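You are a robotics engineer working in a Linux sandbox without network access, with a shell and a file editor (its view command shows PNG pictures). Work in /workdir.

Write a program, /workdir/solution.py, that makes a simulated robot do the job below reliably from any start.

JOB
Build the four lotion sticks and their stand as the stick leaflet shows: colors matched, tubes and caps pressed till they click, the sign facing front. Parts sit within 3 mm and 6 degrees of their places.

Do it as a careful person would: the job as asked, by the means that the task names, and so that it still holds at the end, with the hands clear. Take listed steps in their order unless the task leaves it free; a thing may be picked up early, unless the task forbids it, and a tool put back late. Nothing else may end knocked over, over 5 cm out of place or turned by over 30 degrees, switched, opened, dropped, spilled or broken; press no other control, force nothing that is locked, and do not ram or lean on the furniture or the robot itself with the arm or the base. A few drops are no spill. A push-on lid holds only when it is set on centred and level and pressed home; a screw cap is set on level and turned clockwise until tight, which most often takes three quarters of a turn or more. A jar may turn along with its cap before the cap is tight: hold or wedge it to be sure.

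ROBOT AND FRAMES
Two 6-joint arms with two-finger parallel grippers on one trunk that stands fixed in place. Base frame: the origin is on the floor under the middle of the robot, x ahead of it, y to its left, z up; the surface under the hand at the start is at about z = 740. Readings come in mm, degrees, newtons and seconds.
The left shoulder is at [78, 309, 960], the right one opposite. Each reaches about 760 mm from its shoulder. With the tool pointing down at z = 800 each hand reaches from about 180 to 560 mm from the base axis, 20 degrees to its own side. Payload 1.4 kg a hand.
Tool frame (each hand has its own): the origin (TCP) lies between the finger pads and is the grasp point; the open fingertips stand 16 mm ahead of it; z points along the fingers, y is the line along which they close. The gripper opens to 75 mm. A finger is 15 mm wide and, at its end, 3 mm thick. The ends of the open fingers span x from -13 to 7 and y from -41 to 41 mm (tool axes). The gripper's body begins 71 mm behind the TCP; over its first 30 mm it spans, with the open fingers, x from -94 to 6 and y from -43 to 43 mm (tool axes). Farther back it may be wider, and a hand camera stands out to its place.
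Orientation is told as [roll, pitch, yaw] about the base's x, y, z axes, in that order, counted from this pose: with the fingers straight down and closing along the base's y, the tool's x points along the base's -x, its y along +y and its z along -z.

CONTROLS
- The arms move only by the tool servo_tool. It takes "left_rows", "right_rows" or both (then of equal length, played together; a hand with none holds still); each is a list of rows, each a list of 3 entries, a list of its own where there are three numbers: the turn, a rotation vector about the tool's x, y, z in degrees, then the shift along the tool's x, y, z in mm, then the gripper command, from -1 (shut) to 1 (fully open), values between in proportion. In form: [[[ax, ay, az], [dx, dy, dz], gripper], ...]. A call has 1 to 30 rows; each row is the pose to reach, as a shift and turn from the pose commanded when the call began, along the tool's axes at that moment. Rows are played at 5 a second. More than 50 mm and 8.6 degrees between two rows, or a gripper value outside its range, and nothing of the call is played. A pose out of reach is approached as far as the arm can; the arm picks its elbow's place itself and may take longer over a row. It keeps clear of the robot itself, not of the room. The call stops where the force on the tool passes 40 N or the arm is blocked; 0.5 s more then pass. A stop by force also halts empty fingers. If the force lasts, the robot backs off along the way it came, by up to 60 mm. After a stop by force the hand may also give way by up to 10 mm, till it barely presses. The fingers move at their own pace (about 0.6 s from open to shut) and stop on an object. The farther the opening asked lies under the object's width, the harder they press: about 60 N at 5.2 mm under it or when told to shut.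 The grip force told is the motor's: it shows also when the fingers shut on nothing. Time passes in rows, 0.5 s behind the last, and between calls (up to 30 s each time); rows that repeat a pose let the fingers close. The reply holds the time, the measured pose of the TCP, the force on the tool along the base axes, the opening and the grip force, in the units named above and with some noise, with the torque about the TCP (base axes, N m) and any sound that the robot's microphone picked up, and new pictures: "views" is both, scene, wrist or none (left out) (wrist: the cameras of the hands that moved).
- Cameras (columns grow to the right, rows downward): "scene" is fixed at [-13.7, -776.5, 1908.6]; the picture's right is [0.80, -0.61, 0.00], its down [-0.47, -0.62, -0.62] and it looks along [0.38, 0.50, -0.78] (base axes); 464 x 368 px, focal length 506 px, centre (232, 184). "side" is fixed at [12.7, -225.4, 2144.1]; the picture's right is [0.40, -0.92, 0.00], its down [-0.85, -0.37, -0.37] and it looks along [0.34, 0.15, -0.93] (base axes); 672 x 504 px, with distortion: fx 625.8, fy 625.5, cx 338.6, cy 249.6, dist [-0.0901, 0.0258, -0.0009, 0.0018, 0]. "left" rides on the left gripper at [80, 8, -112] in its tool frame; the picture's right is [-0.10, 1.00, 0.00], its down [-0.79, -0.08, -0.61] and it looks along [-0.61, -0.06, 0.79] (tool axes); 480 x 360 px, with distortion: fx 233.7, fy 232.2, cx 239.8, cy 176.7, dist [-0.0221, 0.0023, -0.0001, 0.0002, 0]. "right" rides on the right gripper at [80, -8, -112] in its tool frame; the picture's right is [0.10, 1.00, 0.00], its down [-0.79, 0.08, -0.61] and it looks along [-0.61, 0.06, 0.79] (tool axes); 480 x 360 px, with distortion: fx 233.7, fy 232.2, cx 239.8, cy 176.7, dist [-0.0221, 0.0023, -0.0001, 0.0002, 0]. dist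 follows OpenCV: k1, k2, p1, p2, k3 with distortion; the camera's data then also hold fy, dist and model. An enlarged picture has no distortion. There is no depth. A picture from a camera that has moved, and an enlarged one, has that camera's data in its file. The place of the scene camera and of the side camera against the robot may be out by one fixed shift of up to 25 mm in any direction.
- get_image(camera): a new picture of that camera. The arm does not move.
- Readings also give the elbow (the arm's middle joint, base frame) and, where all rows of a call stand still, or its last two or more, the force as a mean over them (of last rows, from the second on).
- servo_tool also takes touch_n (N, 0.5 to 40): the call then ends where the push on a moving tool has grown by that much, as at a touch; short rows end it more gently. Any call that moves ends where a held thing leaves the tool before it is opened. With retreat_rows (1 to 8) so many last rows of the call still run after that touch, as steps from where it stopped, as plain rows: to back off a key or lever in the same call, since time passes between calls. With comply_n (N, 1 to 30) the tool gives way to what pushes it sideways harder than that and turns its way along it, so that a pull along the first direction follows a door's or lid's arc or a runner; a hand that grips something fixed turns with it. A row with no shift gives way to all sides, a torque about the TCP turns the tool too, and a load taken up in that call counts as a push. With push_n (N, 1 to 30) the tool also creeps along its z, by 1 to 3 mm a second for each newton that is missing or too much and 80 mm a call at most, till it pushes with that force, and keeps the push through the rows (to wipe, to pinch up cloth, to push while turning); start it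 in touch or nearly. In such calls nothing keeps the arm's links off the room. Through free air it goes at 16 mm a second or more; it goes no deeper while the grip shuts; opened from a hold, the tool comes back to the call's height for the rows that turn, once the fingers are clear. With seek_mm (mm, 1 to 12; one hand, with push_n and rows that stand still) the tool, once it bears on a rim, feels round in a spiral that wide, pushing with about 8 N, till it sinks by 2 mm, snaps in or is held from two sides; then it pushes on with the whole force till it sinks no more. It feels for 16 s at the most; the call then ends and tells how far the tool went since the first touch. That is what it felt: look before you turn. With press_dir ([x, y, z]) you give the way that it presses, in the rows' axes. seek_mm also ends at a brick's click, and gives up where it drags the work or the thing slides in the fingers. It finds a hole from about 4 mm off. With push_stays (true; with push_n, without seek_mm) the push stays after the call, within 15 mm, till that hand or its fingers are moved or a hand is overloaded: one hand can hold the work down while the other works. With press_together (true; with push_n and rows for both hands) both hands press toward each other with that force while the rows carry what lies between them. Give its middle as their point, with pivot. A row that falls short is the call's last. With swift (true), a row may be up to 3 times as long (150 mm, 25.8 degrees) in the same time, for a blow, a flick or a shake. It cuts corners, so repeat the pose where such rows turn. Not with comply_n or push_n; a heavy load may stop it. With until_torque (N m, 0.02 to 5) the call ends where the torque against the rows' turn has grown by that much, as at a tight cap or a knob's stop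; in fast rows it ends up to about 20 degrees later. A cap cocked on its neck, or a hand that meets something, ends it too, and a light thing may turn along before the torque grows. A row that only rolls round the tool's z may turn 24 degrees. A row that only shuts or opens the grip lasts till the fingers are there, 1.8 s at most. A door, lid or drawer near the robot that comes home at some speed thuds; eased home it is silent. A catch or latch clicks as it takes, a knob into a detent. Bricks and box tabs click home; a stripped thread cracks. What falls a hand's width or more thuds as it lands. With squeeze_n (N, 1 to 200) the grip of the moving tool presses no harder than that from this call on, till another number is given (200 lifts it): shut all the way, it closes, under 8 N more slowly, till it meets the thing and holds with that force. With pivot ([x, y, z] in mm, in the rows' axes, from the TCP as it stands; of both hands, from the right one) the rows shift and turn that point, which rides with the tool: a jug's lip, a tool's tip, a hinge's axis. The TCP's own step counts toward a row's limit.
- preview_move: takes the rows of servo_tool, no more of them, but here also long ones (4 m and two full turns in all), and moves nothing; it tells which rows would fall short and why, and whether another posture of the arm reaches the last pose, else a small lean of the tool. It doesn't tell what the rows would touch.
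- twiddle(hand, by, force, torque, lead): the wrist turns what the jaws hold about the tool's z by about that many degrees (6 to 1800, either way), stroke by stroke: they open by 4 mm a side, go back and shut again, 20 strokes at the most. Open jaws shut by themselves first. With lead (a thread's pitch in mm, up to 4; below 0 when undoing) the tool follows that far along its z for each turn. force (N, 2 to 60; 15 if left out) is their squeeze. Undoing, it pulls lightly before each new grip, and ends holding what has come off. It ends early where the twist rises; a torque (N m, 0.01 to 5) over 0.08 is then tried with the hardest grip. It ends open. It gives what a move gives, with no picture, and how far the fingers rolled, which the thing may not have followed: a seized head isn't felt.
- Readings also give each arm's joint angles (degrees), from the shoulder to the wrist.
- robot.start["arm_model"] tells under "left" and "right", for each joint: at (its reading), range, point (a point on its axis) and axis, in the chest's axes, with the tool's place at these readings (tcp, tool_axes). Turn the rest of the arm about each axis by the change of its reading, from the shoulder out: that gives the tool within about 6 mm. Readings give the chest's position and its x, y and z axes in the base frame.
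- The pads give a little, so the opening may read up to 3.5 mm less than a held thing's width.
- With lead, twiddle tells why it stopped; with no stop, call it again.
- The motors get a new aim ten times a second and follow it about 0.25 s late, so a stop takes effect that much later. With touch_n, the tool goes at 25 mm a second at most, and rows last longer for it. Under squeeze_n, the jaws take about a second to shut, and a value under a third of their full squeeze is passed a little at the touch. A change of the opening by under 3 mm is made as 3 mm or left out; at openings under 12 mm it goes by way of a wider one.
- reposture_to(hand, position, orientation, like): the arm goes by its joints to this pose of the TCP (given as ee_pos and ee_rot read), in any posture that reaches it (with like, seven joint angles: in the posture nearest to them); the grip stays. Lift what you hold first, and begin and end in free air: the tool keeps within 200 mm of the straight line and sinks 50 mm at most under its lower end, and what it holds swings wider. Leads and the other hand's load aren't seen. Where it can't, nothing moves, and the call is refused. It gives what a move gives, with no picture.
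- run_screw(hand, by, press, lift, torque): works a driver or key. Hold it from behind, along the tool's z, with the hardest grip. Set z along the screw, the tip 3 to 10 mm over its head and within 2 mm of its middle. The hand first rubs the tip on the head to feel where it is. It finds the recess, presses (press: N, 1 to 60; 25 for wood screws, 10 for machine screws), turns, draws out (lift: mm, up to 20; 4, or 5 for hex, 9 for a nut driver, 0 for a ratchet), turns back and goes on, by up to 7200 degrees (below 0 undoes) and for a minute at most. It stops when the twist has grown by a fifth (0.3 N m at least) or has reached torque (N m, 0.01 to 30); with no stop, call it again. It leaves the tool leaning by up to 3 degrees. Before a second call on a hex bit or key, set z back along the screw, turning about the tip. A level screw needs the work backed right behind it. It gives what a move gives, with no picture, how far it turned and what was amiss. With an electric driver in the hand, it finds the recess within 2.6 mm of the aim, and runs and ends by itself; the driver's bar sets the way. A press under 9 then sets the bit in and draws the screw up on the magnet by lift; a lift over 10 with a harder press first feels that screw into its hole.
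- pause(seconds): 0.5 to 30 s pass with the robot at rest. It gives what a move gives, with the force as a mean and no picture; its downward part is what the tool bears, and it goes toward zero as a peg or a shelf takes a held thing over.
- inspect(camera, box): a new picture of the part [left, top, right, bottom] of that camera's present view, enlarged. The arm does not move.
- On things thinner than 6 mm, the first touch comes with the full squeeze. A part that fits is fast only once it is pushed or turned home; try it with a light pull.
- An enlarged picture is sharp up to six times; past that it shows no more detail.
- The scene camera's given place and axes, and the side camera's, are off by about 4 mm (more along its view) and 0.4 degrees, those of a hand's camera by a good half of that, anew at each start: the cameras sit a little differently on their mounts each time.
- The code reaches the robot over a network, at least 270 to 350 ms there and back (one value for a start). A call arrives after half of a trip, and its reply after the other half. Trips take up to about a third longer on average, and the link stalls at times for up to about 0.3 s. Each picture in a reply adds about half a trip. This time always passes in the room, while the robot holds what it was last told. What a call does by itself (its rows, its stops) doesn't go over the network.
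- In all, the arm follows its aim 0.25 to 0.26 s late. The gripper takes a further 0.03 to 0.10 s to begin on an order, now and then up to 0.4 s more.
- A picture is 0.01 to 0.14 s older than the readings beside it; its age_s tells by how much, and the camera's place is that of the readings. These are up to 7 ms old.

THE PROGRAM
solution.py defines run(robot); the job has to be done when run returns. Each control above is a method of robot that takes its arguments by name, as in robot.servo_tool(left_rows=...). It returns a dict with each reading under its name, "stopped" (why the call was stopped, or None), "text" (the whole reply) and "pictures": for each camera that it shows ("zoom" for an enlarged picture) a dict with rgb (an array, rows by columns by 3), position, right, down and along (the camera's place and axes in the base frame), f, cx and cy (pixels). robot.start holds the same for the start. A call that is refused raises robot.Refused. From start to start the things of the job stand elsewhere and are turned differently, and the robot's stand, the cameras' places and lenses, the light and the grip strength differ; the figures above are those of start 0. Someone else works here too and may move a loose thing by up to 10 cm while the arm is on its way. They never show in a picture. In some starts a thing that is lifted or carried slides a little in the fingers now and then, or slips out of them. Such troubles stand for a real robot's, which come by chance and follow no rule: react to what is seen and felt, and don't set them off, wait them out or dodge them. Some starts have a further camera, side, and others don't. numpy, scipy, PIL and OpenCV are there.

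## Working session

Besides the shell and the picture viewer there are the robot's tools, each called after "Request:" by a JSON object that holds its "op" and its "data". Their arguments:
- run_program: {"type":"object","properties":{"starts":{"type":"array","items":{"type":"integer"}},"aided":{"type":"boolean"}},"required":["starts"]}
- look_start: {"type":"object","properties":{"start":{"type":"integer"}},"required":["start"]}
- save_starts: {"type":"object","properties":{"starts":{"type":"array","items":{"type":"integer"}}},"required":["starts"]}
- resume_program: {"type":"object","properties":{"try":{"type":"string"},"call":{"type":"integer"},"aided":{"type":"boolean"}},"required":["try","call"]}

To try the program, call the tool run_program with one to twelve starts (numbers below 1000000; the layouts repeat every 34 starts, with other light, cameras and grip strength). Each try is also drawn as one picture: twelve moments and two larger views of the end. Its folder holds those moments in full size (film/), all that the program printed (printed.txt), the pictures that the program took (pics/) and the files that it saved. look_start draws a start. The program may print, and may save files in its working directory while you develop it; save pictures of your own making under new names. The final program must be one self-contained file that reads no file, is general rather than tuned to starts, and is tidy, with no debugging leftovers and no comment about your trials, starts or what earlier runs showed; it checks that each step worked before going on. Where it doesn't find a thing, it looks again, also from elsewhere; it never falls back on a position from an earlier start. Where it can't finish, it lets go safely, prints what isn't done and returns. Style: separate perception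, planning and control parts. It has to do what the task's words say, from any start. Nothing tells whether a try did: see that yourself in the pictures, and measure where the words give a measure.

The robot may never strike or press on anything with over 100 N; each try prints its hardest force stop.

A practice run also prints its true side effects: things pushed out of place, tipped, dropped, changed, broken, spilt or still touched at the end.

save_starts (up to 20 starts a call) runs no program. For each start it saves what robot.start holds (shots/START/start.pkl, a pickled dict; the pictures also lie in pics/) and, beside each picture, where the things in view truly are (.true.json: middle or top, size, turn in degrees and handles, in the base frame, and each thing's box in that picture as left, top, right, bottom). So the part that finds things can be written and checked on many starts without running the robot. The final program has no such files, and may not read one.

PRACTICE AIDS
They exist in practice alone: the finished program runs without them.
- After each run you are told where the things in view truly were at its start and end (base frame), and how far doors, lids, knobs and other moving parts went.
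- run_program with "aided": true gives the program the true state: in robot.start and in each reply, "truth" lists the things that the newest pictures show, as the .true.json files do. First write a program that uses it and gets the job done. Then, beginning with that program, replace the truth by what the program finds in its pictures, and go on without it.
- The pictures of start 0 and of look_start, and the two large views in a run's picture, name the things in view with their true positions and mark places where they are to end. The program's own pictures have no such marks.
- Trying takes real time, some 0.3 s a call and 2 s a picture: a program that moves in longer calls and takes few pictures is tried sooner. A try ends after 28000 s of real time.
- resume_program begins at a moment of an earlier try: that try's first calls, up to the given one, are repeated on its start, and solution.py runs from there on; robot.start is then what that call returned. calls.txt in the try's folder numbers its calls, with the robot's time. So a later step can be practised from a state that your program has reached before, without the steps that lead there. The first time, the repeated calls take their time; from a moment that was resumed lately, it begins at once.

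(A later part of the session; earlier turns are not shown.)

```bash
cd /workdir && cat src/35_world.py src/42_handling.py
```

```text
# ======================================================================================
# Perception 3: where the things are, and where the hands truly are
# ======================================================================================

# Spreads of a pose (x, y, z and the turns about them) for a thing that has just been ...
SPOTTED = (25, 25, 0.2, 0.2, 0.2, 8)
SHIFTED = (4, 4, 0.1, 0.1, 0.1, 2)
SLID_ALONG = (7, 7, 0.6, 0.2, 0.2, 5)
TOUCHED = (0.6, 0.6, 0.05, 0.05, 0.05, 0.3)
SEATED = (0.7, 0.7, 1.5, 1.2, 1.2, 2)
UPRIGHT = (0.3, 0.3, 0.2, 0.1, 0.1, 1)
ROCKED = (0.3, 0.3, 0.1, 0.7, 0.7, 0)
NUDGED = (1.5, 1.5, 3, 3, 3, 2)
GRIPPED = (2, 0.15, 2, 0.4, 3, 0.4)
CARRIED = (1, 0.03, 1, 0.1, 1.5, 0.1)
SLID = (4, 0.1, 6, 0.3, 10, 0.3)


class Belief:
    """The covariance of one Kalman filter over the errors of both arms and the places of all things."""

    def __init__(self):
        self.covariance = np.zeros((0, 0))

    def allot(self, spread):
        block = slice(len(self.covariance), len(self.covariance) + len(spread))
        self.covariance = block_diag(self.covariance, np.diag(np.square(spread)))
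        return block

    def forget(self, block, keep=0.0):
        self.covariance[block] *= keep
        self.covariance[:, block] *= keep

    def loosen(self, block, root):
        self.covariance[block, block] += root @ root.T

    def widen(self, block, slopes):
        """Slopes by a block of the state as slopes by the whole state."""
        whole = np.zeros((len(slopes), len(self.covariance)))
        whole[:, block] = slopes
        return whole

    def learn(self, slopes, before, values, after):
        """The step of the state once slopes @ state, of covariance `before`, is found to be `values`."""
        gain = np.linalg.solve(before, slopes @ self.covariance).T
        self.covariance += gain @ (after - before) @ gain.T
        self.covariance = (self.covariance + self.covariance.T) / 2
        return gain @ values


class Thing:
    """`place` is a thing's pose on its carrier, which is an arm, the stand, or None for the table."""

    def __init__(self, name, kind, shape, material, belief, colour=None):
        self.name, self.kind, self.colour = name, kind, colour
        self.shapes = shape, shape.above(HOLDER_HEIGHT) if kind == "post" else shape
        self.material, self.belief = MATERIAL[material], belief
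        self.block = belief.allot(SPOTTED)
        self.carrier = self.place = self.last_seen = None
        self.built = False

    @property
    def shape(self):
        """As long as a post stands in its holder, its foot doesn't show."""
        return self.shapes[self.carrier is None]

    @property
    def known(self):
        return self.place is not None and (not isinstance(self.carrier, Thing) or self.carrier.known)

    @property
    def pose(self):
        return self.carrier.pose @ self.place if self.carrier else self.place

    @property
    def middle(self):
        return apply(self.pose, self.shape.middle)

    @property
    def skin(self):
        return apply(self.pose, self.shape.skin)

    def put(self, pose, spread, carrier=None):
        self.carrier, self.place = carrier, inverse(carrier.pose) @ pose if carrier else pose
        self.belief.forget(self.block)
        self.loosen(spread)

    def lose(self):
        self.last_seen = self.pose if self.known else self.last_seen
        self.carrier = self.place = None
        self.built = False

    def loosen(self, spread):
        """Allows for a further move; a held thing turns about the pads, any other about its foot."""
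        arm = self.place[:3, 3] - PAD if isinstance(self.carrier, Arm) else np.zeros(3)
        self.belief.loosen(self.block, lever(arm) * spread)

    def slopes(self):
        """How the thing shifts and turns with the filter's state."""
        if not self.carrier:
            return self.belief.widen(self.block, np.eye(6))
        frame = self.carrier.pose
        return (self.belief.widen(self.block, block_diag(frame[:3, :3], frame[:3, :3]))
                + lever(self.pose[:3, 3] - frame[:3, 3]) @ self.carrier.slopes())


class Arm:
    """An arm's readings, their errors, and from both the tool's true `pose`.

    The errors are those of the joints, of the arm's foot, a drift that changes as the arm moves,
    and the camera's seat.
    """

    BENT, FOOT, DRIFT, SEAT = slice(0, 6), slice(6, 9), slice(9, 15), slice(15, 21)
    SPREAD = np.repeat([1.5, 2.5, 12, 1.0, 0.25, 1.8, 0.2], 3)
    BACKLASH = np.repeat([0.3, 0.06], 3)

    def __init__(self, name, start, picture, belief):
        self.name, self.belief = name, belief
        self.side = 1 if name == "left" else -1
        chest = shift(start["chest position"])
        chest[:3, :3] = Rotation.from_matrix(np.array(start["chest axes"]).T).as_matrix()
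        self.chain = Chain(start["arm_model"][name], chest)
        self.errors = np.zeros(len(self.SPREAD))
        self.block = belief.allot(self.SPREAD)
        self.angles = self.held = None
        self.gain = np.ones(3)
        self.read(start)
        self.lens = View(picture)
        self.mount = inverse(self.reading) @ self.lens.pose

    def read(self, reply):
        self.reading = shift(reply[f"{self.name}_ee_pos"]) @ DOWN
        angles = Rotation.from_euler("xyz", reply[f"{self.name}_ee_rot"], degrees=True)
        self.reading[:3, :3] = angles.as_matrix() @ self.reading[:3, :3]
        self.opening = reply[f"{self.name}_gripper_width"]
        told = np.array(reply[f"{self.name}_joint angles"], float)[JOINTS]
        exact = self.chain.refine(self.reading, told)
        before, self.angles = self.angles, told if exact is None else exact
        if before is not None:
            keep = np.exp(-length(self.angles - before) / 60)
            self.errors[self.DRIFT] *= keep
            drift = slice(self.block.start + self.DRIFT.start, self.block.start + self.DRIFT.stop)
            self.belief.forget(drift, keep)
            self.belief.loosen(drift, np.diag(self.SPREAD[self.DRIFT] * np.sqrt(1 - keep ** 2) + self.BACKLASH))
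        self.pose = self.pose_at(self.angles)

    def correct(self, step):
        self.errors += step
        self.pose = self.pose_at(self.angles)

    def pose_at(self, angles):
        bent = self.chain.forward(angles + self.errors[self.BENT])[0]
        return nudge(shift(self.errors[self.FOOT]) @ bent, self.errors[self.DRIFT])

    def angles_for(self, pose, near=None):
        goal = shift(-self.errors[self.FOOT]) @ nudge(pose, -self.errors[self.DRIFT])
        if near is None:
            return self.chain.solve(goal, self.errors[self.BENT])
        return self.chain.refine(goal, near, self.errors[self.BENT])

    @property
    def camera(self):
        return self.pose @ nudge(self.mount, self.errors[self.SEAT])

    def slopes(self):
        """How the tool shifts and turns with the filter's state."""
        joints = self.chain.jacobian(self.angles + self.errors[self.BENT], self.pose[:3, 3] - self.errors[self.FOOT])
        return self.belief.widen(self.block, np.hstack([joints, np.eye(6)[:, :3], np.eye(6), np.zeros((6, 6))]))

    def camera_slopes(self):
        seat = np.hstack([np.zeros((6, self.SEAT.start)), block_diag(self.pose[:3, :3], self.pose[:3, :3])])
        return lever(self.camera[:3, 3] - self.pose[:3, 3]) @ self.slopes() + self.belief.widen(self.block, seat)

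    @property
    def hand(self):
        return hand_shape(round(self.opening)), self.pose


class World:
    def __init__(self, start, pictures):
        self.belief = Belief()
        self.arms = [Arm(name, start, pictures[name], self.belief) for name in ("left", "right")]
        self.left_start = self.arms[0].pose[:3, 3]
        self.things = []
        self.stand = self.add("stand", "stand", stand_shape(), "wood")
        self.trays = [self.add(f"{arm.name} tray", "tray", tray_shape(), "tray") for arm in self.arms]
        self.parts = {kind: [self.add(f"{colour} {kind}", kind, make(colour), shade + colour, colour)
                             for colour in COLOURS]
                      for kind, make, shade in (("dial", dial_shape, ""), ("tube", tube_shape, ""),
                                                ("refill", refill_shape, "pale "), ("cap", cap_shape, ""))}
        self.parts["post"] = [self.add(f"{order} post", "post", post_shape(), "wood") for order in ("first", "second")]
        self.parts["sign"] = [self.add("sign", "sign", sign_shape(), "wood")]

    def add(self, name, kind, shape, material, colour=None):
        self.things.append(Thing(name, kind, shape, material, self.belief, colour))
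        return self.things[-1]

    def known(self):
        return [thing for thing in self.things if thing.known]

    def other(self, arm):
        return self.arms[arm is self.arms[0]]

    @property
    def wall(self):
        """How near the wall on the left can be: beyond the tray, and beyond where the hand stood at first."""
        tray = self.trays[0]
        return max(440, self.left_start[1] + 55, tray.skin[:, 1].max() + 60 if tray.known else 0)

    def floor(self, point):
        """The height of the tray or table under a point."""
        for tray in self.trays:
            if not tray.known or tray.shape.gap(apply(inverse(tray.pose), [(*point[:2], TABLE_Z + 2)]))[0] < 0:
                return TRAY_Z
        return TABLE_Z

    def in_the_way(self, camera, but=()):
        """Everything that can hide things from a camera, in that camera's axes."""
        bodies = [arm.hand for arm in self.arms]
        bodies += [(thing.shape, thing.pose) for thing in self.known() if thing not in but and thing.kind != "tray"]
        return [(shape, inverse(camera) @ pose) for shape, pose in bodies]

    def neighbours(self, arm, view, target, most=7):
        """The stand and the parts nearest to a thing, as far as a picture shows them."""
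        back = inverse(arm.camera)
        things = [thing for thing in self.known() if thing is not target and thing.kind != "tray"
                  and not (thing.built and thing.kind == "refill") and 30 < apply(back, thing.middle)[2] < 500
                  and view.shows(view.pixels(apply(back, thing.skin))).mean() > (0.05 if thing is self.stand else 0.3)]
        return sorted(things, key=lambda thing: (thing is not self.stand, length(thing.middle - target.middle)))[:most]

    def match(self, arm, view, things):
        """Fits the things and the camera to a picture, led by the first thing; learns nothing yet."""
        camera, poses = arm.camera, [thing.pose for thing in things]
        slopes = np.vstack([arm.camera_slopes()] + [thing.slopes() for thing in things])
        noise = [model_noise(thing.shape, thing.middle - camera[:3, 3]) for thing in things]
        before = slopes @ self.belief.covariance @ slopes.T + block_diag(CAMERA_NOISE, *noise)

        def layers_of(values):
            back = inverse(nudge(camera, values[:6]))
            return [Layer(view, thing.shape, back @ nudge(pose, step), back[:3, 2])
                    for thing, pose, step in zip(things, poses, values[6:].reshape(-1, 6))]

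        return Match(things, slopes, before, align_shapes(layers_of, before, self.in_the_way(camera, things)))

    def accept(self, match):
        step = self.belief.learn(match.slopes, match.before, match.fit.values, match.fit.covariance)
        for arm in self.arms:
            arm.correct(step[arm.block])
        for thing in self.known():
            thing.place = nudge(thing.place, step[thing.block])

    def recentre(self, arm, view, part, along, slides):
        """Long edges fit even when a part has slid along them, so other places are compared."""
        places, fits = [part.place @ shift(along * by) for by in (0, *slides)], []
        for place in places:
            part.place = place
            fits.append(self.match(arm, view, [part]).fit)
        scores = [fit.support[0] * (fit.seen[0] > 0.9 * fits[0].seen[0]) for fit in fits]
        if max(scores) > max(scores[0] + 0.05, FITS):
            part.place = places[np.argmax(scores)]
            part.loosen(SLID if part.carrier in self.arms else SHIFTED)
        else:
            part.place = places[0]

    def measure(self, arm, view, target):
        """Refines a thing, its neighbours and the arm's errors from a picture.

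        Returns the things that were seen, or none if that thing isn't at or near its place.
        A held part counts as having slid only if that fits clearly better.
        """
        if target.kind == "sign" and target.carrier is not self.stand:
            self.recentre(arm, view, target, X, (-12, 12, -24, 24, -36, 36))
        elif target.kind == "post" and target.carrier is arm and target.pose[2, 3] > TABLE_Z + STAND_TOP + 5:
            self.recentre(arm, view, target, -Z, (7, 14, 21, 28))
        covariance, place, held = self.belief.covariance.copy(), target.place, target.carrier in self.arms
        needed = FITS
        for attempt, swung in enumerate((0, 0, 10, -10, 20, -20) if held else (0, 0)):
            if attempt == 1:
                target.loosen(SLID if held else NUDGED if target.carrier else SHIFTED)
            target.place = nudge(place, np.r_[0, 0, 0, Y * swung], PAD)
            match = self.match(arm, view, [target] + self.neighbours(arm, view, target))
            if match.fit.seen[0] < HIDDEN:
                break
            good = [target] + [thing for thing, support in zip(match.things[1:], match.fit.support[1:]) if support > FITS]
            if len(good) < len(match.things):
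                match = self.match(arm, view, good)
            if match.fit.support[0] > needed:
                self.accept(match)
                return good
            if held and attempt == 0:
                needed = max(FITS + 0.1, match.fit.support[0] + 0.12)
        self.belief.covariance, target.place = covariance, place
        return []


Match = namedtuple("Match", "things slopes before fit")
FITS, HIDDEN = 0.5, 0.05
CAMERA_NOISE = np.diag(np.repeat([0.1, 0.04], 3) ** 2)


def model_noise(shape, sight):
    """The covariance of what a fit gets wrong because the model isn't quite the thing."""
    return block_diag(0.1 ** 2 * np.eye(3) + 0.003 ** 2 * np.outer(sight, sight),
                      np.degrees(0.15 / shape.radius) ** 2 * np.eye(3))


def align_shapes(layers_of, covariance, hidden_by):
    """Like fit_shapes, but first slides the picture of the first shape as far as it may be off."""
    def pixel(values):
        layer = layers_of(values)[0]
        return layer.view.pixels(apply(layer.pose, layer.shape.middle))

    start = np.zeros(len(covariance))
    centre = pixel(start)
    slopes = np.zeros((2, len(start)))
    slopes[:, :12] = np.stack([(pixel(0.01 * step) - centre) / 0.01 for step in np.eye(len(start))[:12]], 1)
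    spread = slopes @ covariance @ slopes.T + np.eye(2)
    span = min(3 * np.sqrt(np.linalg.eigvalsh(spread)[-1]), 90)
    while span > 5:
        first, *others = layers_of(start)
        offset, _ = slide(*first, hidden_by + [(other.shape, other.pose) for other in others], span)
        start = start + covariance @ slopes.T @ np.linalg.solve(spread, offset)
        span /= 6
    return fit_shapes(layers_of, covariance, hidden_by, 10, start)


# ======================================================================================
# Planning 2: how to take a part, and where it goes
# ======================================================================================

WIDEST = 75.0
BACK_OFF = 45.0
LIFT = 40.0

# Where the pads take a part, how wide it is there and how hard they squeeze; how far above its seat it
# must come in, meets the seat's mouth and is let go; and whether it clicks home.
Handling = namedtuple("Handling", "height width squeeze clear mouth short snaps")
HANDLING = {
    "dial": Handling(42, 5.4, 20, WELL_DEPTH, WELL_DEPTH, 0, False),
    "tube": Handling(30, 30.4, 40, 39, 7, 0, True),
    "refill": Handling(49, 23, 25, 45, 45, 12, False),
    "cap": Handling(20, 32, 40, 23, 10, 0, True),
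    "post": Handling(122, 16, 40, SOCKET_DEPTH, SOCKET_DEPTH, 0, False),
    "sign": Handling(52, 4, 40, 75, 50, 0, False),
}
SEAT_HEIGHTS = {"dial": 0.0, "tube": 18.0, "refill": 25.0, "cap": 60.0}

Transfer = namedtuple("Transfer", "arm pick hold end")


def stick_seat(part):
    """Where a part of a stick belongs, in the stand's axes."""
    return shift(*WELLS[part.colour], STAND_TOP - WELL_DEPTH + SEAT_HEIGHTS[part.kind])


def post_seat(socket):
    """The post's slot faces the other socket."""
    return standing(*socket, STAND_TOP - SOCKET_DEPTH, 0 if socket[0] < 0 else 180)


SIGN_SEAT = shift(0, SOCKETS[0][1], STAND_TOP - SOCKET_DEPTH + SLOT_FLOOR)


def turned(seat, step, cost=0.0):
    """A seat in all its turns about the vertical as (cost, pose); `cost` is per degree."""
    return [(cost * abs(yaw), seat @ turn(Z * yaw)) for yaw in range(step - 180, 181, step)]


def seats_for(world, part):
    """(cost, pose in the stand's axes) of the seats that will do for a part.

    A tube's label should face the front; a post that no hand can turn far enough may go in crosswise first.
    """
    if part.kind == "sign":
        return [(0, SIGN_SEAT)]
    if part.kind == "post":
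        return turned(post_seat(SOCKETS[world.parts["post"].index(part)]), 90, 1.0)
    return turned(stick_seat(part), 15, 5.0 * (part.kind == "tube"))


def home(world, part):
    """A part's place in the finished build, in the stand's axes."""
    return min(seats_for(world, part), key=lambda option: option[0])[1]


def bases_of(world, part):
    """The parts that a part goes onto or into."""
    kind = {"tube": "dial", "refill": "tube", "cap": "tube", "sign": "post"}.get(part.kind)
    return [base for base in world.parts.get(kind, []) if base.colour == part.colour]


def true_seat(world, part, seat):
    """A seat in the base frame, moved sideways to where the mouth of the part below it is seen."""
    bases = bases_of(world, part)
    mouths = sorted((apply(base.place, Z * (seat[2, 3] + HANDLING[part.kind].mouth - base.place[2, 3]))
                     for base in bases), key=lambda mouth: mouth[0])
    if bases:
        yaw = bearing(mouths[1] - mouths[0]) if part.kind == "sign" else yaw_of(seat)
        seat = standing(*np.mean(mouths, axis=0)[:2], seat[2, 3], yaw)
    return world.stand.pose @ seat


def offset(part, pose):
    """How far a part's foot is beside, and how far above, where a pose would have it."""
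    ends = np.outer((-1, 1), X) * {"sign": 95, "post": 8}.get(part.kind, 0)
    misses = apply(part.pose, ends) - apply(pose, ends)
    return np.linalg.norm(misses[:, :2], axis=1).max(), misses[:, 2].max()


def sits_right(part, pose):
    """Whether a part is down in a seat at this pose."""
    miss = apply(inverse(pose), part.middle) - part.shape.middle
    return length(miss[:2]) < 3 and -8 < miss[2] < 3 and lean(part.pose) < 5


def free_spots(world):
    """(cost, pose) of places on the bare table for a part, best where both hands reach."""
    taken = cKDTree(np.vstack([thing.skin[:, :2] for thing in world.known() if thing.carrier not in world.arms]))
    spots = [np.array([x, y]) for x in range(230, 600, 60) for y in range(-435, 436, 60)]
    return [(0.1 * length(spot - (470, -15)), pose) for spot in spots if taken.query(spot)[0] > 50
            for _, pose in turned(standing(*spot, TABLE_Z), 30)]


def holds(part):
    """The ways to hold a part, as poses of the tool in its axes."""
    step = {"post": 90, "sign": 180}.get(part.kind, 15)
    tilts = (14,) if part.kind == "sign" else (8, 15, 22, 30, 38, 45)
    return np.array([turn(Z * heading) @ tool_pose(Z * HANDLING[part.kind].height, 0, tilt) @ shift(-PAD)
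                     for heading in range(0, 360, step) for tilt in tilts])


def picks(part, hold):
    """(cost, pose) of a part as the fingers may take it: the thin sign squares up once it is lifted."""
    if part.kind != "sign":
        return [(0, np.eye(4))]
    return [(1.5 * max(abs(over), 6) + 3 * abs(yaw), nudge(np.eye(4), np.r_[0, 0, 0, over, 0, yaw], apply(hold, PAD)))
            for over in range(-40, 41, 2) for yaw in range(-15, 16, 5)]


def drawn_in(arm, sign, hold, leeway):
    """How far to draw the sign, tray and all, and the tool's pose there.

    Slanted fingers would jam it in its racks, and far out the arm can't hold them upright.
    """
    inward = sign.pose[:3, 1] * np.sign(sign.pose[:3, 1] @ (arm.chain.foot - sign.middle))
    options = [(cost + 0.15 * way, way, shift(way * inward) @ sign.pose @ pick @ hold)
               for way in np.linspace(0, leeway, 9) for cost, pick in picks(sign, hold)]
    for _, way, tool in sorted(options, key=lambda option: option[0]):
        if reaches(arm, tool, shift(Z * LIFT) @ tool, slack=-1):
            return way, tool
    raise NoWay("the sign is out of reach")


def can_take(world, arm, part, tool):
    return (reaches(arm, tool, tool @ shift(0, 0, -BACK_OFF), shift(Z * LIFT) @ tool)
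            and all(clearance(world, arm, tool @ shift(0, 0, -back), HANDLING[part.kind].width + 22,
                              [part, *world.arms]) > 2 for back in (0, 20)))


def can_set(world, arm, part, tool):
    handling = HANDLING[part.kind]
    poses = tool, tool @ shift(0, 0, -BACK_OFF), shift(Z * (handling.clear + 18)) @ tool
    return (reaches(arm, *poses, slack=2 if arm.held is part else 4)
            and clearance(world, arm, shift(Z * handling.short) @ tool, handling.width + 10, [part, *world.arms]) > 0)


def plan_transfer(world, part, goals):
    """The easiest way to bring a part to one of the goals, given as (cost, pose), or None."""
    options, ends = [], np.array([end for _, end in goals])
    for arm in world.arms:
        if arm.held is part:
            starts = [(0, None, inverse(part.place))]
        elif part.carrier in world.arms:
            continue
        else:
            starts = [(cost + awkwardness(arm, part.pose @ pick @ hold), pick, hold)
                      for hold in holds(part) for cost, pick in picks(part, hold)]
        for first, pick, hold in starts:
            options += [(first + cost + last, Transfer(arm, pick, hold, end))
                        for (cost, end), last in zip(goals, awkwardness(arm, ends @ hold))]
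    verdicts = {}

    def passes(test, arm, tool):
        key = (test, arm, tuple(np.round(tool, 2).ravel()))
        if key not in verdicts:
            verdicts[key] = test(world, arm, part, tool)
        return verdicts[key]

    for _, plan in sorted(options, key=lambda option: option[0]):
        if ((plan.pick is None or passes(can_take, plan.arm, part.pose @ plan.pick @ plan.hold))
                and passes(can_set, plan.arm, plan.end @ plan.hold)):
            return plan
    return None


# ======================================================================================
# Planning 3: sliding the stand to where both hands reach it
# ======================================================================================

WORK_PLACE = standing(295, -15, TABLE_Z, -90)
PINCH_OPENING = 52.0


def at_work_place(stand):
    miss = difference(WORK_PLACE, stand.pose)
    return length(miss[:2]) < 18 and abs(miss[5]) < 7


def stand_path(world):
    """Poses along which the stand slides to the work place, as far from other things as it can."""
    stand, step = world.stand, np.array([15.0, 15.0, 10.0])
    corner = np.array([*WORK_PLACE[:2, 3], yaw_of(WORK_PLACE)]) - step * (5, 20, 0)
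    size = np.array([32, 38, 36])
    cells = np.indices(size).reshape(3, -1).T
    others = [thing.skin[:, :2] for thing in world.known() if stand not in (thing, thing.carrier)]
    others = cKDTree(np.vstack(others + [[(x, y) for x in (140, 710) for y in range(-600, 600, 5)]]))
    rim = np.unique(stand.shape.skin[:, :2].round(-1), axis=0)
    plane = np.stack(np.meshgrid(np.arange(0, 900, 4), np.arange(-600, 500, 4), indexing="ij"), -1)
    room = others.query(plane)[0]
    gaps = np.zeros(size)
    for k in range(size[2]):
        points = (corner + step * cells[k::size[2]])[:, None, :2] + rim @ turn(Z * (corner[2] + k * step[2]))[:2, :2].T
        index = np.round((points - plane[0, 0]) / 4).astype(int)
        gaps[:, :, k] = room[index[..., 0], index[..., 1]].min(1).reshape(size[:2])
    price = 1 + (25 / (gaps.ravel() + 2)) ** 4
    links = []
    for move in itertools.product((-1, 0, 1), repeat=3):
        to = cells + move
        inside = np.flatnonzero(((to >= 0) & (to < size))[:, :2].all(1))
        to = np.ravel_multi_index(to[inside].T, size, mode="wrap")
        links.append((length(move) * (price[inside] + price[to]), inside, to))
    weights, rows, columns = map(np.concatenate, zip(*links))

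    def cell(pose):
        index = np.round((np.array([*pose[:2, 3], yaw_of(pose)]) - corner) / step).astype(int)
        return np.ravel_multi_index(index, size, mode=("clip", "clip", "wrap"))

    onward = dijkstra(coo_matrix((weights, (rows, columns))), indices=cell(WORK_PLACE), return_predecessors=True)[1]
    nodes = [cell(stand.pose)]
    while onward[nodes[-1]] >= 0:
        nodes.append(onward[nodes[-1]])
    path = np.vstack([[*stand.pose[:2, 3], yaw_of(stand.pose)], corner + step * cells[nodes[1:] or nodes]])
    path[:, 2] = np.unwrap(path[:, 2], period=360)
    path[1:-1] = (path[:-2] + path[1:-1] + path[2:]) / 3
    return [standing(x, y, stand.pose[2, 3], yaw) for x, y, yaw in path]


def stand_pinches():
    """Poses of the tool, in the stand's axes, that pinch the wood beside the wells with the fingertips."""
    wells = np.array(list(WELLS.values()))
    sites = [(spot, (90, -90)) for spot in (wells[1:] + wells[:-1]) / 2]
    sites += [((x, -41.4), (0, 180)) for x, _ in wells]
    return [tool_pose((*spot, STAND_TOP - WELL_DEPTH + 1.5 + 0.07 * tilt), heading, tilt) @ shift(0, 0, -16)
            for spot, headings in sites for heading in headings for tilt in (0, 12, 24)]


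def plan_drag(world):
    """The hand and pinch that take the stand farthest on its way, and the stand's poses that far."""
    stand, path, options = world.stand, stand_path(world), []
    for arm, pinch in itertools.product(world.arms, stand_pinches()):
        if reaches(arm, path[0] @ pinch, path[0] @ pinch @ shift(0, 0, -BACK_OFF)):
            angles, count = None, 0
            for pose in path:
                angles = arm.angles_for(pose @ pinch, angles)
                if angles is None or arm.chain.slack(angles) < 4:
                    break
                count += 1
            strain = awkwardness(arm, np.array(path[:count]) @ pinch).mean() + 0.1 * length(pinch[:2, 3])
            options.append((strain / 10 - count - 5 * (count == len(path)), count, arm, pinch))
    riders = [thing for thing in world.known() if stand in (thing, thing.carrier)] + world.arms
    for _, count, arm, pinch in sorted(options, key=lambda option: option[0]):
        if (count > 1 and clearance(world, arm, path[0] @ pinch, PINCH_OPENING, [stand, *world.arms]) > 3
                and all(clearance(world, arm, pose @ pinch, PINCH_OPENING, riders) > 8 for pose in path[:count:2])):
            return arm, pinch, path[1:count]
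    raise Failed("no hand can move the stand")
```

```bash
cd /workdir && cat src/10_geometry.py src/15_kinematics.py src/20_shapes.py
```

```text
import copy
import functools
import itertools
from collections import namedtuple

import cv2
import numpy as np
from scipy.linalg import block_diag
from scipy.sparse import coo_matrix
from scipy.sparse.csgraph import dijkstra
from scipy.spatial import ConvexHull, cKDTree
from scipy.spatial.distance import cdist
from scipy.spatial.transform import Rotation

# ======================================================================================
# Geometry: poses are 4 x 4 matrices, lengths are in mm, angles in degrees
# ======================================================================================

X, Y, Z = np.eye(3)


def shift(*offset):
    pose = np.eye(4)
    pose[:3, 3] = offset[0] if len(offset) == 1 else offset
    return pose


def turn(vector):
    """The rotation by a rotation vector."""
    pose = np.eye(4)
    pose[:3, :3] = cv2.Rodrigues(np.radians(np.asarray(vector, float)))[0]
    return pose


def turn_of(pose):
    skew = np.array([pose[2, 1] - pose[1, 2], pose[0, 2] - pose[2, 0], pose[1, 0] - pose[0, 1]])
    angle = np.arctan2(length(skew), np.trace(pose[:3, :3]) - 1)
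    if angle > 3:
        return Rotation.from_matrix(pose[:3, :3]).as_rotvec(degrees=True)
    return skew * np.degrees(angle) / (length(skew) + 1e-15)


def inverse(pose):
    result = np.eye(4)
    result[:3, :3] = pose[:3, :3].T
    result[:3, 3] = -pose[:3, :3].T @ pose[:3, 3]
    return result


def apply(pose, points):
    return np.asarray(points, float) @ pose[:3, :3].T + pose[:3, 3]


def nudge(pose, step, pivot=None):
    """The pose shifted by step[:3] and turned by step[3:] about its origin (outer axes)."""
    pivot = pose[:3, 3] if pivot is None else pivot
    return shift(pivot + step[:3]) @ turn(step[3:]) @ shift(-pivot) @ pose


def difference(goal, pose):
    """The step that nudges pose to goal."""
    return np.r_[goal[:3, 3] - pose[:3, 3], turn_of(goal @ inverse(pose))]


def cross(a, b):
    return a[..., [1, 2, 0]] * b[..., [2, 0, 1]] - a[..., [2, 0, 1]] * b[..., [1, 2, 0]]


def lever(offset):
    """How a body's step (shift, turn) shows at a point `offset` away from the centre of the turn."""
    slopes = np.eye(6)
    slopes[:3, 3:] = np.radians(cross(np.eye(3), offset)).T
    return slopes


def unit(vectors):
    return vectors / (np.linalg.norm(vectors, axis=-1, keepdims=True) + 1e-12)


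def length(vector):
    return float(np.linalg.norm(vector))


def wrap(angle):
    return (angle + 180.0) % 360.0 - 180.0


def bearing(vector):
    return float(np.degrees(np.arctan2(vector[1], vector[0])))


def lean(pose):
    """The angle between a pose's z axis and the vertical."""
    return float(np.degrees(np.arccos(np.clip(pose[2, 2], -1, 1))))


def standing(x, y, z, yaw=0.0):
    return shift(x, y, z) @ turn(Z * yaw)


def yaw_of(pose):
    return bearing(pose[:3, 0])


# ======================================================================================
# Kinematics
# ======================================================================================

DOWN = np.diag([-1.0, 1.0, -1.0, 1.0])
JOINTS = [0, 1, 3, 4, 5, 6]
WRIST = np.array([0.0, 0.0, -166.0])
CAMERA = np.array([80.0, 0.0, -112.0])
# The robot doesn't let a hand's camera get both behind this x and below this z: its base is there.
BASE_CORNER = np.array([193.0, 864.0])


def tool_pose(position, heading, tilt=0.0, roll=0.0):
    """Fingers down, then tilted forward towards the heading, then rolled about themselves."""
    return shift(position) @ turn(Z * heading) @ turn(-Y * tilt) @ turn(Z * roll) @ DOWN


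class Chain:
    """The joints of one arm."""

    def __init__(self, model, chest):
        self.rest = np.array(model["at"], float)[JOINTS]
        self.limits = np.array(model["range"], float)[JOINTS]
        self.points = apply(chest, np.array(model["point"], float)[JOINTS])
        self.axes = unit(np.array(model["axis"], float)[JOINTS] @ chest[:3, :3].T)
        tool = shift(model["tcp"])
        tool[:3, :3] = Rotation.from_matrix(np.array(model["tool_axes"]).T).as_matrix()
        self.tool = chest @ tool
        self.foot = self.points[0]

    def forward(self, angles):
        """The tool's pose, and the axis and a point of each joint."""
        pose, axes, points = np.eye(4), np.zeros((6, 3)), np.zeros((6, 3))
        for k, (axis, point) in enumerate(zip(self.axes, self.points)):
            axes[k], points[k] = pose[:3, :3] @ axis, pose[:3, :3] @ point + pose[:3, 3]
            joint = turn(axis * (angles[k] - self.rest[k]))
            joint[:3, 3] = point - joint[:3, :3] @ point
            pose = pose @ joint
        return pose @ self.tool, axes, points

    def jacobian(self, angles, at):
        """How a point that rides with the tool shifts and turns for a degree of each joint."""
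        _, axes, points = self.forward(angles)
        return np.vstack([np.radians(cross(axes, at - points)).T, axes.T])

    def refine(self, goal, angles, offsets=0.0):
        """The readings near `angles` that reach a pose when the joints are off by `offsets`, or None."""
        angles, scale = np.array(angles, float), np.array([1, 1, 1, 3, 3, 3])
        for _ in range(18):
            pose, axes, points = self.forward(angles + offsets)
            error = difference(goal, pose) * scale
            if length(error) < 0.02:
                return angles
            slopes = np.vstack([np.radians(cross(axes, pose[:3, 3] - points)).T, 3 * axes.T])
            step = np.linalg.solve(slopes.T @ slopes + 0.01 * np.eye(6), slopes.T @ error)
            angles = np.clip(angles + step * min(1, 35 / abs(step).max()), *self.limits.T)
        return None

    def solve(self, goal, offsets=0.0):
        """The readings that reach a pose, or None."""
        angles = np.array([self.axes[0, 2] * bearing(apply(goal, WRIST) - self.foot), 30, 85, 50, 90, 0])
        pose, axes, _ = self.forward(angles)
        rest = inverse(pose) @ goal
        roll = bearing((rest[0, 0] + rest[1, 1], rest[1, 0] - rest[0, 1]))
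        angles[5] = np.clip(roll * axes[5] @ pose[:3, 2], *self.limits[5])
        return self.refine(goal, angles, offsets)

    def bones(self, angles):
        """Points along the middle of the links: those up to the elbow, the forearm, and the hand with its camera."""
        tool, _, points = self.forward(angles)
        knots = [points[0] - 100 * Z, *points, *apply(tool, [(-45, 0, -80), CAMERA])]
        bones = np.linspace(knots[:-1], knots[1:], 10, axis=1)
        return [part.reshape(-1, 3) for part in np.split(bones, [3, 5])]

    def slack(self, angles):
        """How far the joints are from their ends, the elbow from being stretched, and the camera from the base."""
        return min((angles - self.limits[:, 0]).min(), (self.limits[:, 1] - angles).min(), (angles[2] - 18) / 2,
                   (apply(self.forward(angles)[0], CAMERA)[::2] - BASE_CORNER).max())

# ======================================================================================
# Perception 1: what the things look like
# ======================================================================================

TABLE_Z = 740.0
TRAY_Z = 745.0
COLOURS = ("purple", "green", "orange", "blue")

# Typical RGB of each material, lit from above and in shade, and how much its gloss varies its colour.
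MATERIALS = {
    "purple": ((140, 106, 195), (40, 35, 57), 0.35),
    "green": ((84, 150, 84), (30, 50, 33), 0.35),
    "orange": ((225, 135, 62), (64, 41, 21), 0.35),
    "blue": ((72, 132, 205), (24, 41, 59), 0.35),
    "pale purple": ((190, 176, 218), (77, 74, 92), 0.2),
    "pale green": ((180, 218, 162), (79, 98, 69), 0.2),
    "pale orange": ((221, 192, 136), (94, 80, 54), 0.2),
    "pale blue": ((161, 199, 219), (73, 95, 106), 0.2),
    "wood": ((175, 140, 90), (53, 48, 30), 0.25),
    "ochre": ((170, 138, 55), (66, 52, 16), 0.6),
    "paper": ((205, 210, 195), (65, 69, 61), 0.2),
    "grey": ((170, 180, 178), (65, 71, 68), 0.2),
    "tray": ((157, 176, 178), (83, 92, 93), 0.2),
    "mat": ((115, 146, 130), (62, 80, 71), 0.2),
}
MATERIAL = {name: index for index, name in enumerate(MATERIALS)}
HOLE = len(MATERIALS)
ANYTHING = HOLE + 1

# Points on visible edges: `across` leads from the `inner` material to the `outer` one, and
# `fade` is +1 where the outer side is the darker one, -1 where it is the lighter one.
Contour = namedtuple("Contour", "points along across inner outer fade")


def pick(contour, which):
    return Contour(*(field[which] for field in contour))


class Shape:
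    """A rigid model: edges between faces, round walls, and convex solids that hide things."""

    SPACING = 2.0

    def __init__(self):
        self.edges = []
        self.walls = []
        self.hulls = []
        self.skin = np.zeros((0, 3))

    def solid(self, points):
        points = np.array(points, float)
        hull = ConvexHull(points)
        self.hulls.append(hull.equations[np.unique(hull.equations.round(3), axis=0, return_index=True)[1]])
        skin = np.vstack([points, self.skin] + [np.linspace(a, b, int(length(a - b) / 6) + 2)
                                                for face in hull.simplices
                                                for a, b in itertools.combinations(points[face], 2)])
        self.skin = skin[np.unique(np.round(skin / 5), axis=0, return_index=True)[1]]
        self.middle = (skin.min(0) + skin.max(0)) / 2
        self.radius = np.linalg.norm(skin - self.middle, axis=1).max()
        return self

    def block(self, low, high):
        return self.solid(list(itertools.product(*zip(low, high))))

    def edge(self, points, along, normals, materials, across=None, convex=True, faint=False):
        first, second = (np.broadcast_to(n, points.shape) for n in normals)
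        if across is None:
            across = unit(second - first) * (1 if convex else -1)
        fields = [points, along, across, first, second,
                  [MATERIAL.get(m, m) for m in materials] + [convex + 2 * faint]]
        self.edges.append(np.hstack([np.broadcast_to(f, points.shape) for f in fields]))

    def line(self, start, end, normals, materials, across=None, margin=1.0):
        start, end = np.array(start, float), np.array(end, float)
        along = unit(end - start)
        count = max(2, int(length(end - start) / self.SPACING), min(int(1.5 * length(end - start)), 24))
        points = np.linspace(start + margin * along, end - margin * along, count)
        self.edge(points, along, normals, materials, across)

    def ring(self, radius):
        angles = np.linspace(0, 2 * np.pi, max(12, int(2 * np.pi * radius / 1.5)), endpoint=False)
        outward = np.stack([np.cos(angles), np.sin(angles), 0 * angles], 1)
        return outward, np.cross(Z, outward)

    def patch(self, middle, half_a, half_b, materials):
        """A flat rectangle of one material in another, facing along half_a x half_b."""
        middle, half_a, half_b = (np.array(v, float) for v in (middle, half_a, half_b))
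        normal = unit(np.cross(half_a, half_b))
        for out, side in ((half_a, half_b), (-half_a, half_b), (half_b, half_a), (-half_b, half_a)):
            self.line(middle + out - side, middle + out + side, (normal, normal), materials, unit(out))

    def box(self, low, high, material):
        bounds = np.array([low, high], float)
        for a, b in itertools.combinations(range(3), 2):
            for i, j in itertools.product((0, 1), repeat=2):
                start, end = bounds.copy()
                start[a] = end[a] = bounds[i, a]
                start[b] = end[b] = bounds[j, b]
                normals = (np.eye(3)[a] * (2 * i - 1), np.eye(3)[b] * (2 * j - 1))
                self.line(start, end, normals, (material, material))
        return self.block(low, high)

    def lathe(self, profile, faint=()):
        """A turned part from (radius, height, material from there on), bottom to top.

        Rims at the heights `faint` show only where they are part of the outline.
        """
        corners = np.array([point[:2] for point in profile], float)
        steps = unit(np.diff(corners, axis=0))
        normals = np.stack([steps[:, 1], -steps[:, 0]], 1)
        for k in range(1, len(profile) - 1):
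            outward, along = self.ring(corners[k, 0])
            faces = [outward * n[0] + Z * n[1] for n in normals[k - 1:k + 1]]
            across = unit(outward * (steps[k - 1, 0] + steps[k, 0]) + Z * (steps[k - 1, 1] + steps[k, 1]))
            self.edge(outward * corners[k, 0] + Z * corners[k, 1], along, faces,
                      (profile[k - 1][2], profile[k][2]), across, steps[k] @ normals[k - 1] < 1e-6,
                      corners[k, 1] in faint)
        for (r0, z0, material), (r1, z1, _) in zip(profile, profile[1:]):
            if r0 == r1 and z1 > z0:
                self.walls.append((r0, z0, z1, MATERIAL[material]))
                outward = self.ring(4.0)[0]
                self.solid(np.vstack([outward * r0 + Z * z0, outward * r0 + Z * z1]))
        return self

    def above(self, height):
        """A copy without the edges below a height."""
        shape = copy.copy(self)
        shape.edges = [edges[edges[:, 2] > height] for edges in self.edges]
        return shape

    def contour(self, eye, up):
        """The edges seen from `eye`; `eye` and the direction `up` are in the shape's axes."""
        if len(self.edges) > 1:
            self.edges = [np.vstack(self.edges)]
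        points, along, across, first, second, kind = np.split(self.edges[0], 6, axis=1)
        sight = unit(eye - points)
        sees_first, sees_second = (sight * first).sum(1) > 0.03, (sight * second).sum(1) > 0.03
        both = sees_first & sees_second & (kind[:, 2] < 2)
        outline = (sees_first ^ sees_second) & (kind[:, 2] % 2 > 0)
        fade = np.where(both, np.maximum(first @ up, 0) - np.maximum(second @ up, 0), 0)
        alike = kind[:, 0] == kind[:, 1]
        parts = [pick(Contour(points, along, np.where(both[:, None], across, unit(first + second)),
                              np.where(sees_first, kind[:, 0], kind[:, 1]).astype(int),
                              np.where(both, kind[:, 1], ANYTHING).astype(int),
                              np.where(alike, np.sign(fade), 0)),
                      outline | (both & (~alike | (abs(fade) > 0.5))))]
        distance = length(eye[:2])
        for radius, low, high, material in self.walls:
            if distance > radius + 1:
                heights = np.linspace(low + 0.7, high - 0.7, max(2, int((high - low) / 1.5)))[:, None]
                ones = np.ones(len(heights), int)
                for side in (-1, 1):
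                    angle = np.arctan2(eye[1], eye[0]) + side * np.arccos(radius / distance)
                    outward = np.outer(ones, [np.cos(angle), np.sin(angle), 0])
                    parts.append(Contour(outward * radius + Z * heights, np.outer(ones, Z), outward,
                                         ones * material, ones * ANYTHING, ones * 0.0))
        contour = Contour(*map(np.concatenate, zip(*parts)))
        return pick(contour, ~self.hides(contour.points, eye, -0.2))

    def hides(self, points, eye, margin):
        """Which points this shape, grown by the margin, hides from the eye."""
        hidden = np.zeros(len(points), bool)
        sight = unit(eye - points)
        near = np.flatnonzero(np.linalg.norm(cross(self.middle - points, sight), axis=1)
                              < self.radius + 2 * abs(margin))
        for planes in self.hulls if len(near) else ():
            height = points[near] @ planes[:, :3].T + planes[:, 3] - margin
            rate = sight[near] @ planes[:, :3].T
            reach = -height / np.where(abs(rate) < 1e-9, 1e-9, rate)
            enter = np.where(rate <= -1e-9, reach, -np.inf).max(1)
            leave = np.where(rate > -1e-9, reach, np.inf).min(1)
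            hidden[near] |= (enter < leave) & (leave > max(0.0, 4 * margin))
        return hidden

    def gap(self, points):
        """About the distance of each point from the shape, below 0 inside it."""
        return np.min([(points @ p[:, :3].T + p[:, 3]).max(1) for p in self.hulls], axis=0)


# The stand's axes: x along the row of wells from purple to blue, y to the back, z from its foot.
STAND_TOP = 30.0
WELL_DEPTH = 7.0
SOCKET_DEPTH = 19.0
POST_HEIGHT = 150.0
SLOT_FLOOR = 100.0
HOLDER_HEIGHT = 22.0
WELLS = {colour: np.array([58.0 * k - 87.0, -12.0]) for k, colour in enumerate(COLOURS)}
SOCKETS = (np.array([-100.0, 35.0]), np.array([100.0, 35.0]))


def stand_shape(top=STAND_TOP, well=15.8, socket=8.5, strip=0.3, label=27.2):
    shape = Shape().box((-130, -55, 0), (130, 55, top), "wood")
    outward, along = shape.ring(well)
    for colour, (x, y) in WELLS.items():
        shape.edge(outward * well + (x, y, top), along, (Z, Z), ("wood", ANYTHING), -outward)
        for side in (-1, 1):
            end = np.array([x + side * label, -42, top + strip])
            shape.line(end - 8.5 * Y, end + 8.5 * Y, (Z, Z), (colour, ANYTHING), side * X)
    for x, y in SOCKETS:
        shape.patch((x, y, top), X * socket, Y * socket, (HOLE, "wood"))
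    return shape


def tray_shape(a=145.0, b=137.0, h=9.0):
    shape = Shape().block((-a, -b, 0), (a, b, TRAY_Z - TABLE_Z))
    for out, side in ((X * a, Y * b), (-X * a, Y * b), (Y * b, X * a), (-Y * b, X * a)):
        shape.line(out - side + Z * h, out + side + Z * h, (Z, Z), ("tray", "mat"), unit(out), 15)
        shape.block(out - side, out + side - 7 * unit(out) + Z * h)
    return shape


def dial_shape(c, r=15.0, h=16.0, rb=11.5, hb=23.0, ch=0.9, rs=2.7, hs=51.0, top=55.0):
    return Shape().lathe([(0, 0, c), (r, 0, c), (r, h, c), (rb, h, c), (rb, hb - ch, c), (rb - ch, hb, c),
                          (rs, hb, c), (rs, hs, c), (1.0, top, c), (0, top, c)], [top])


def tube_shape(c, r=15.2, z1=9.5, z2=31.5, hn=42.0, rn=13.5, ri=12.55, h=52.0):
    return Shape().lathe([(0, 0, HOLE), (ri, 0, c), (r, 0, c), (r, z1, "paper"), (r, z2, c), (r, hn, c),
                          (rn, hn, c), (rn, h, c), (ri, h, HOLE), (0, h, HOLE)], [hn, h])


def refill_shape(c, r=11.45, z1=10.9, h=58.0):
    c = "pale " + c
    return Shape().lathe([(0, 0, "grey"), (r, 0, "grey"), (r, z1, c), (r, h - 2, c), (r - 0.8, h, c), (0, h, c)], [h - 2])


def cap_shape(c, r=16.0, ch=1.4, ri=14.0, h=30.0):
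    return Shape().lathe([(0, 0, HOLE), (ri, 0, c), (r, 0, c), (r, h - ch, c), (r - ch, h, c), (0, h, c)])


def post_shape(a=8.0, h=POST_HEIGHT, slot=2.5, floor=SLOT_FLOOR, back=0.0):
    """The slot opens towards +x."""
    shape = Shape().box((-a, -a, 0), (a, a, h), "wood")
    shape.patch((a, 0, (h + floor) / 2), Y * slot, Z * (h - floor) / 2, (HOLE, "wood"))
    shape.patch(((a + back) / 2, 0, h), X * (a - back) / 2, Y * slot, (HOLE, "wood"))
    return shape


def sign_shape(a=99.0, t=2.0, h=60.0, strip=11.8):
    """The text faces -y."""
    shape = Shape().block((-a, -t, 0), (a, t, h))
    shape.line((-a, -t, strip), (a, -t, strip), (-Y, -Y), ("ochre", "paper"), Z)
    shape.line((-a, -t, h), (a, -t, h), (-Y, Z), ("paper", ANYTHING))
    shape.line((-a, t, h), (a, t, h), (Y, Z), ("wood", "wood"))
    for side, band in ((-1, "ochre"), (1, "wood")):
        shape.line((-a, side * t, 0), (a, side * t, 0), (side * Y, -Z), (band, "wood"))
        shape.line((side * a, t, 0), (side * a, t, h), (Y, side * X), ("wood", "wood"))
        for low, high, face in ((0, strip, "ochre"), (strip, h, "paper")):
            shape.line((side * a, -t, low), (side * a, -t, high), (-Y, side * X), (face, "wood"))
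    return shape


# The middle of the pads in the tool's axes.
PAD = np.array([-2.0, 0.0, 6.0])
# Sections of a finger: place along the tool's z, extent along x, thickness.
FINGER = ((16, -6, 5, 3), (0, -14, 6, 5), (-15, -28, 6, 8.5), (-30, -48, 6, 14), (-48, -88, 6, 22), (-66, -88, 6, 26))


@functools.lru_cache(None)
def hand_shape(opening):
    shape = Shape().block((-90, -48, -100), (-4, 48, -58)).block((-80, -35, -230), (-10, 35, -100))
    for side in (-1, 1):
        for sections in zip(FINGER, FINGER[1:]):
            shape.solid([(x, side * (opening / 2 + y), z) for z, back, front, thick in sections
                         for x in (back, front) for y in (0, thick)])
    return shape


CAMERA_ARM = Shape().block((-15, -20, -135), (97, 20, -98))
```

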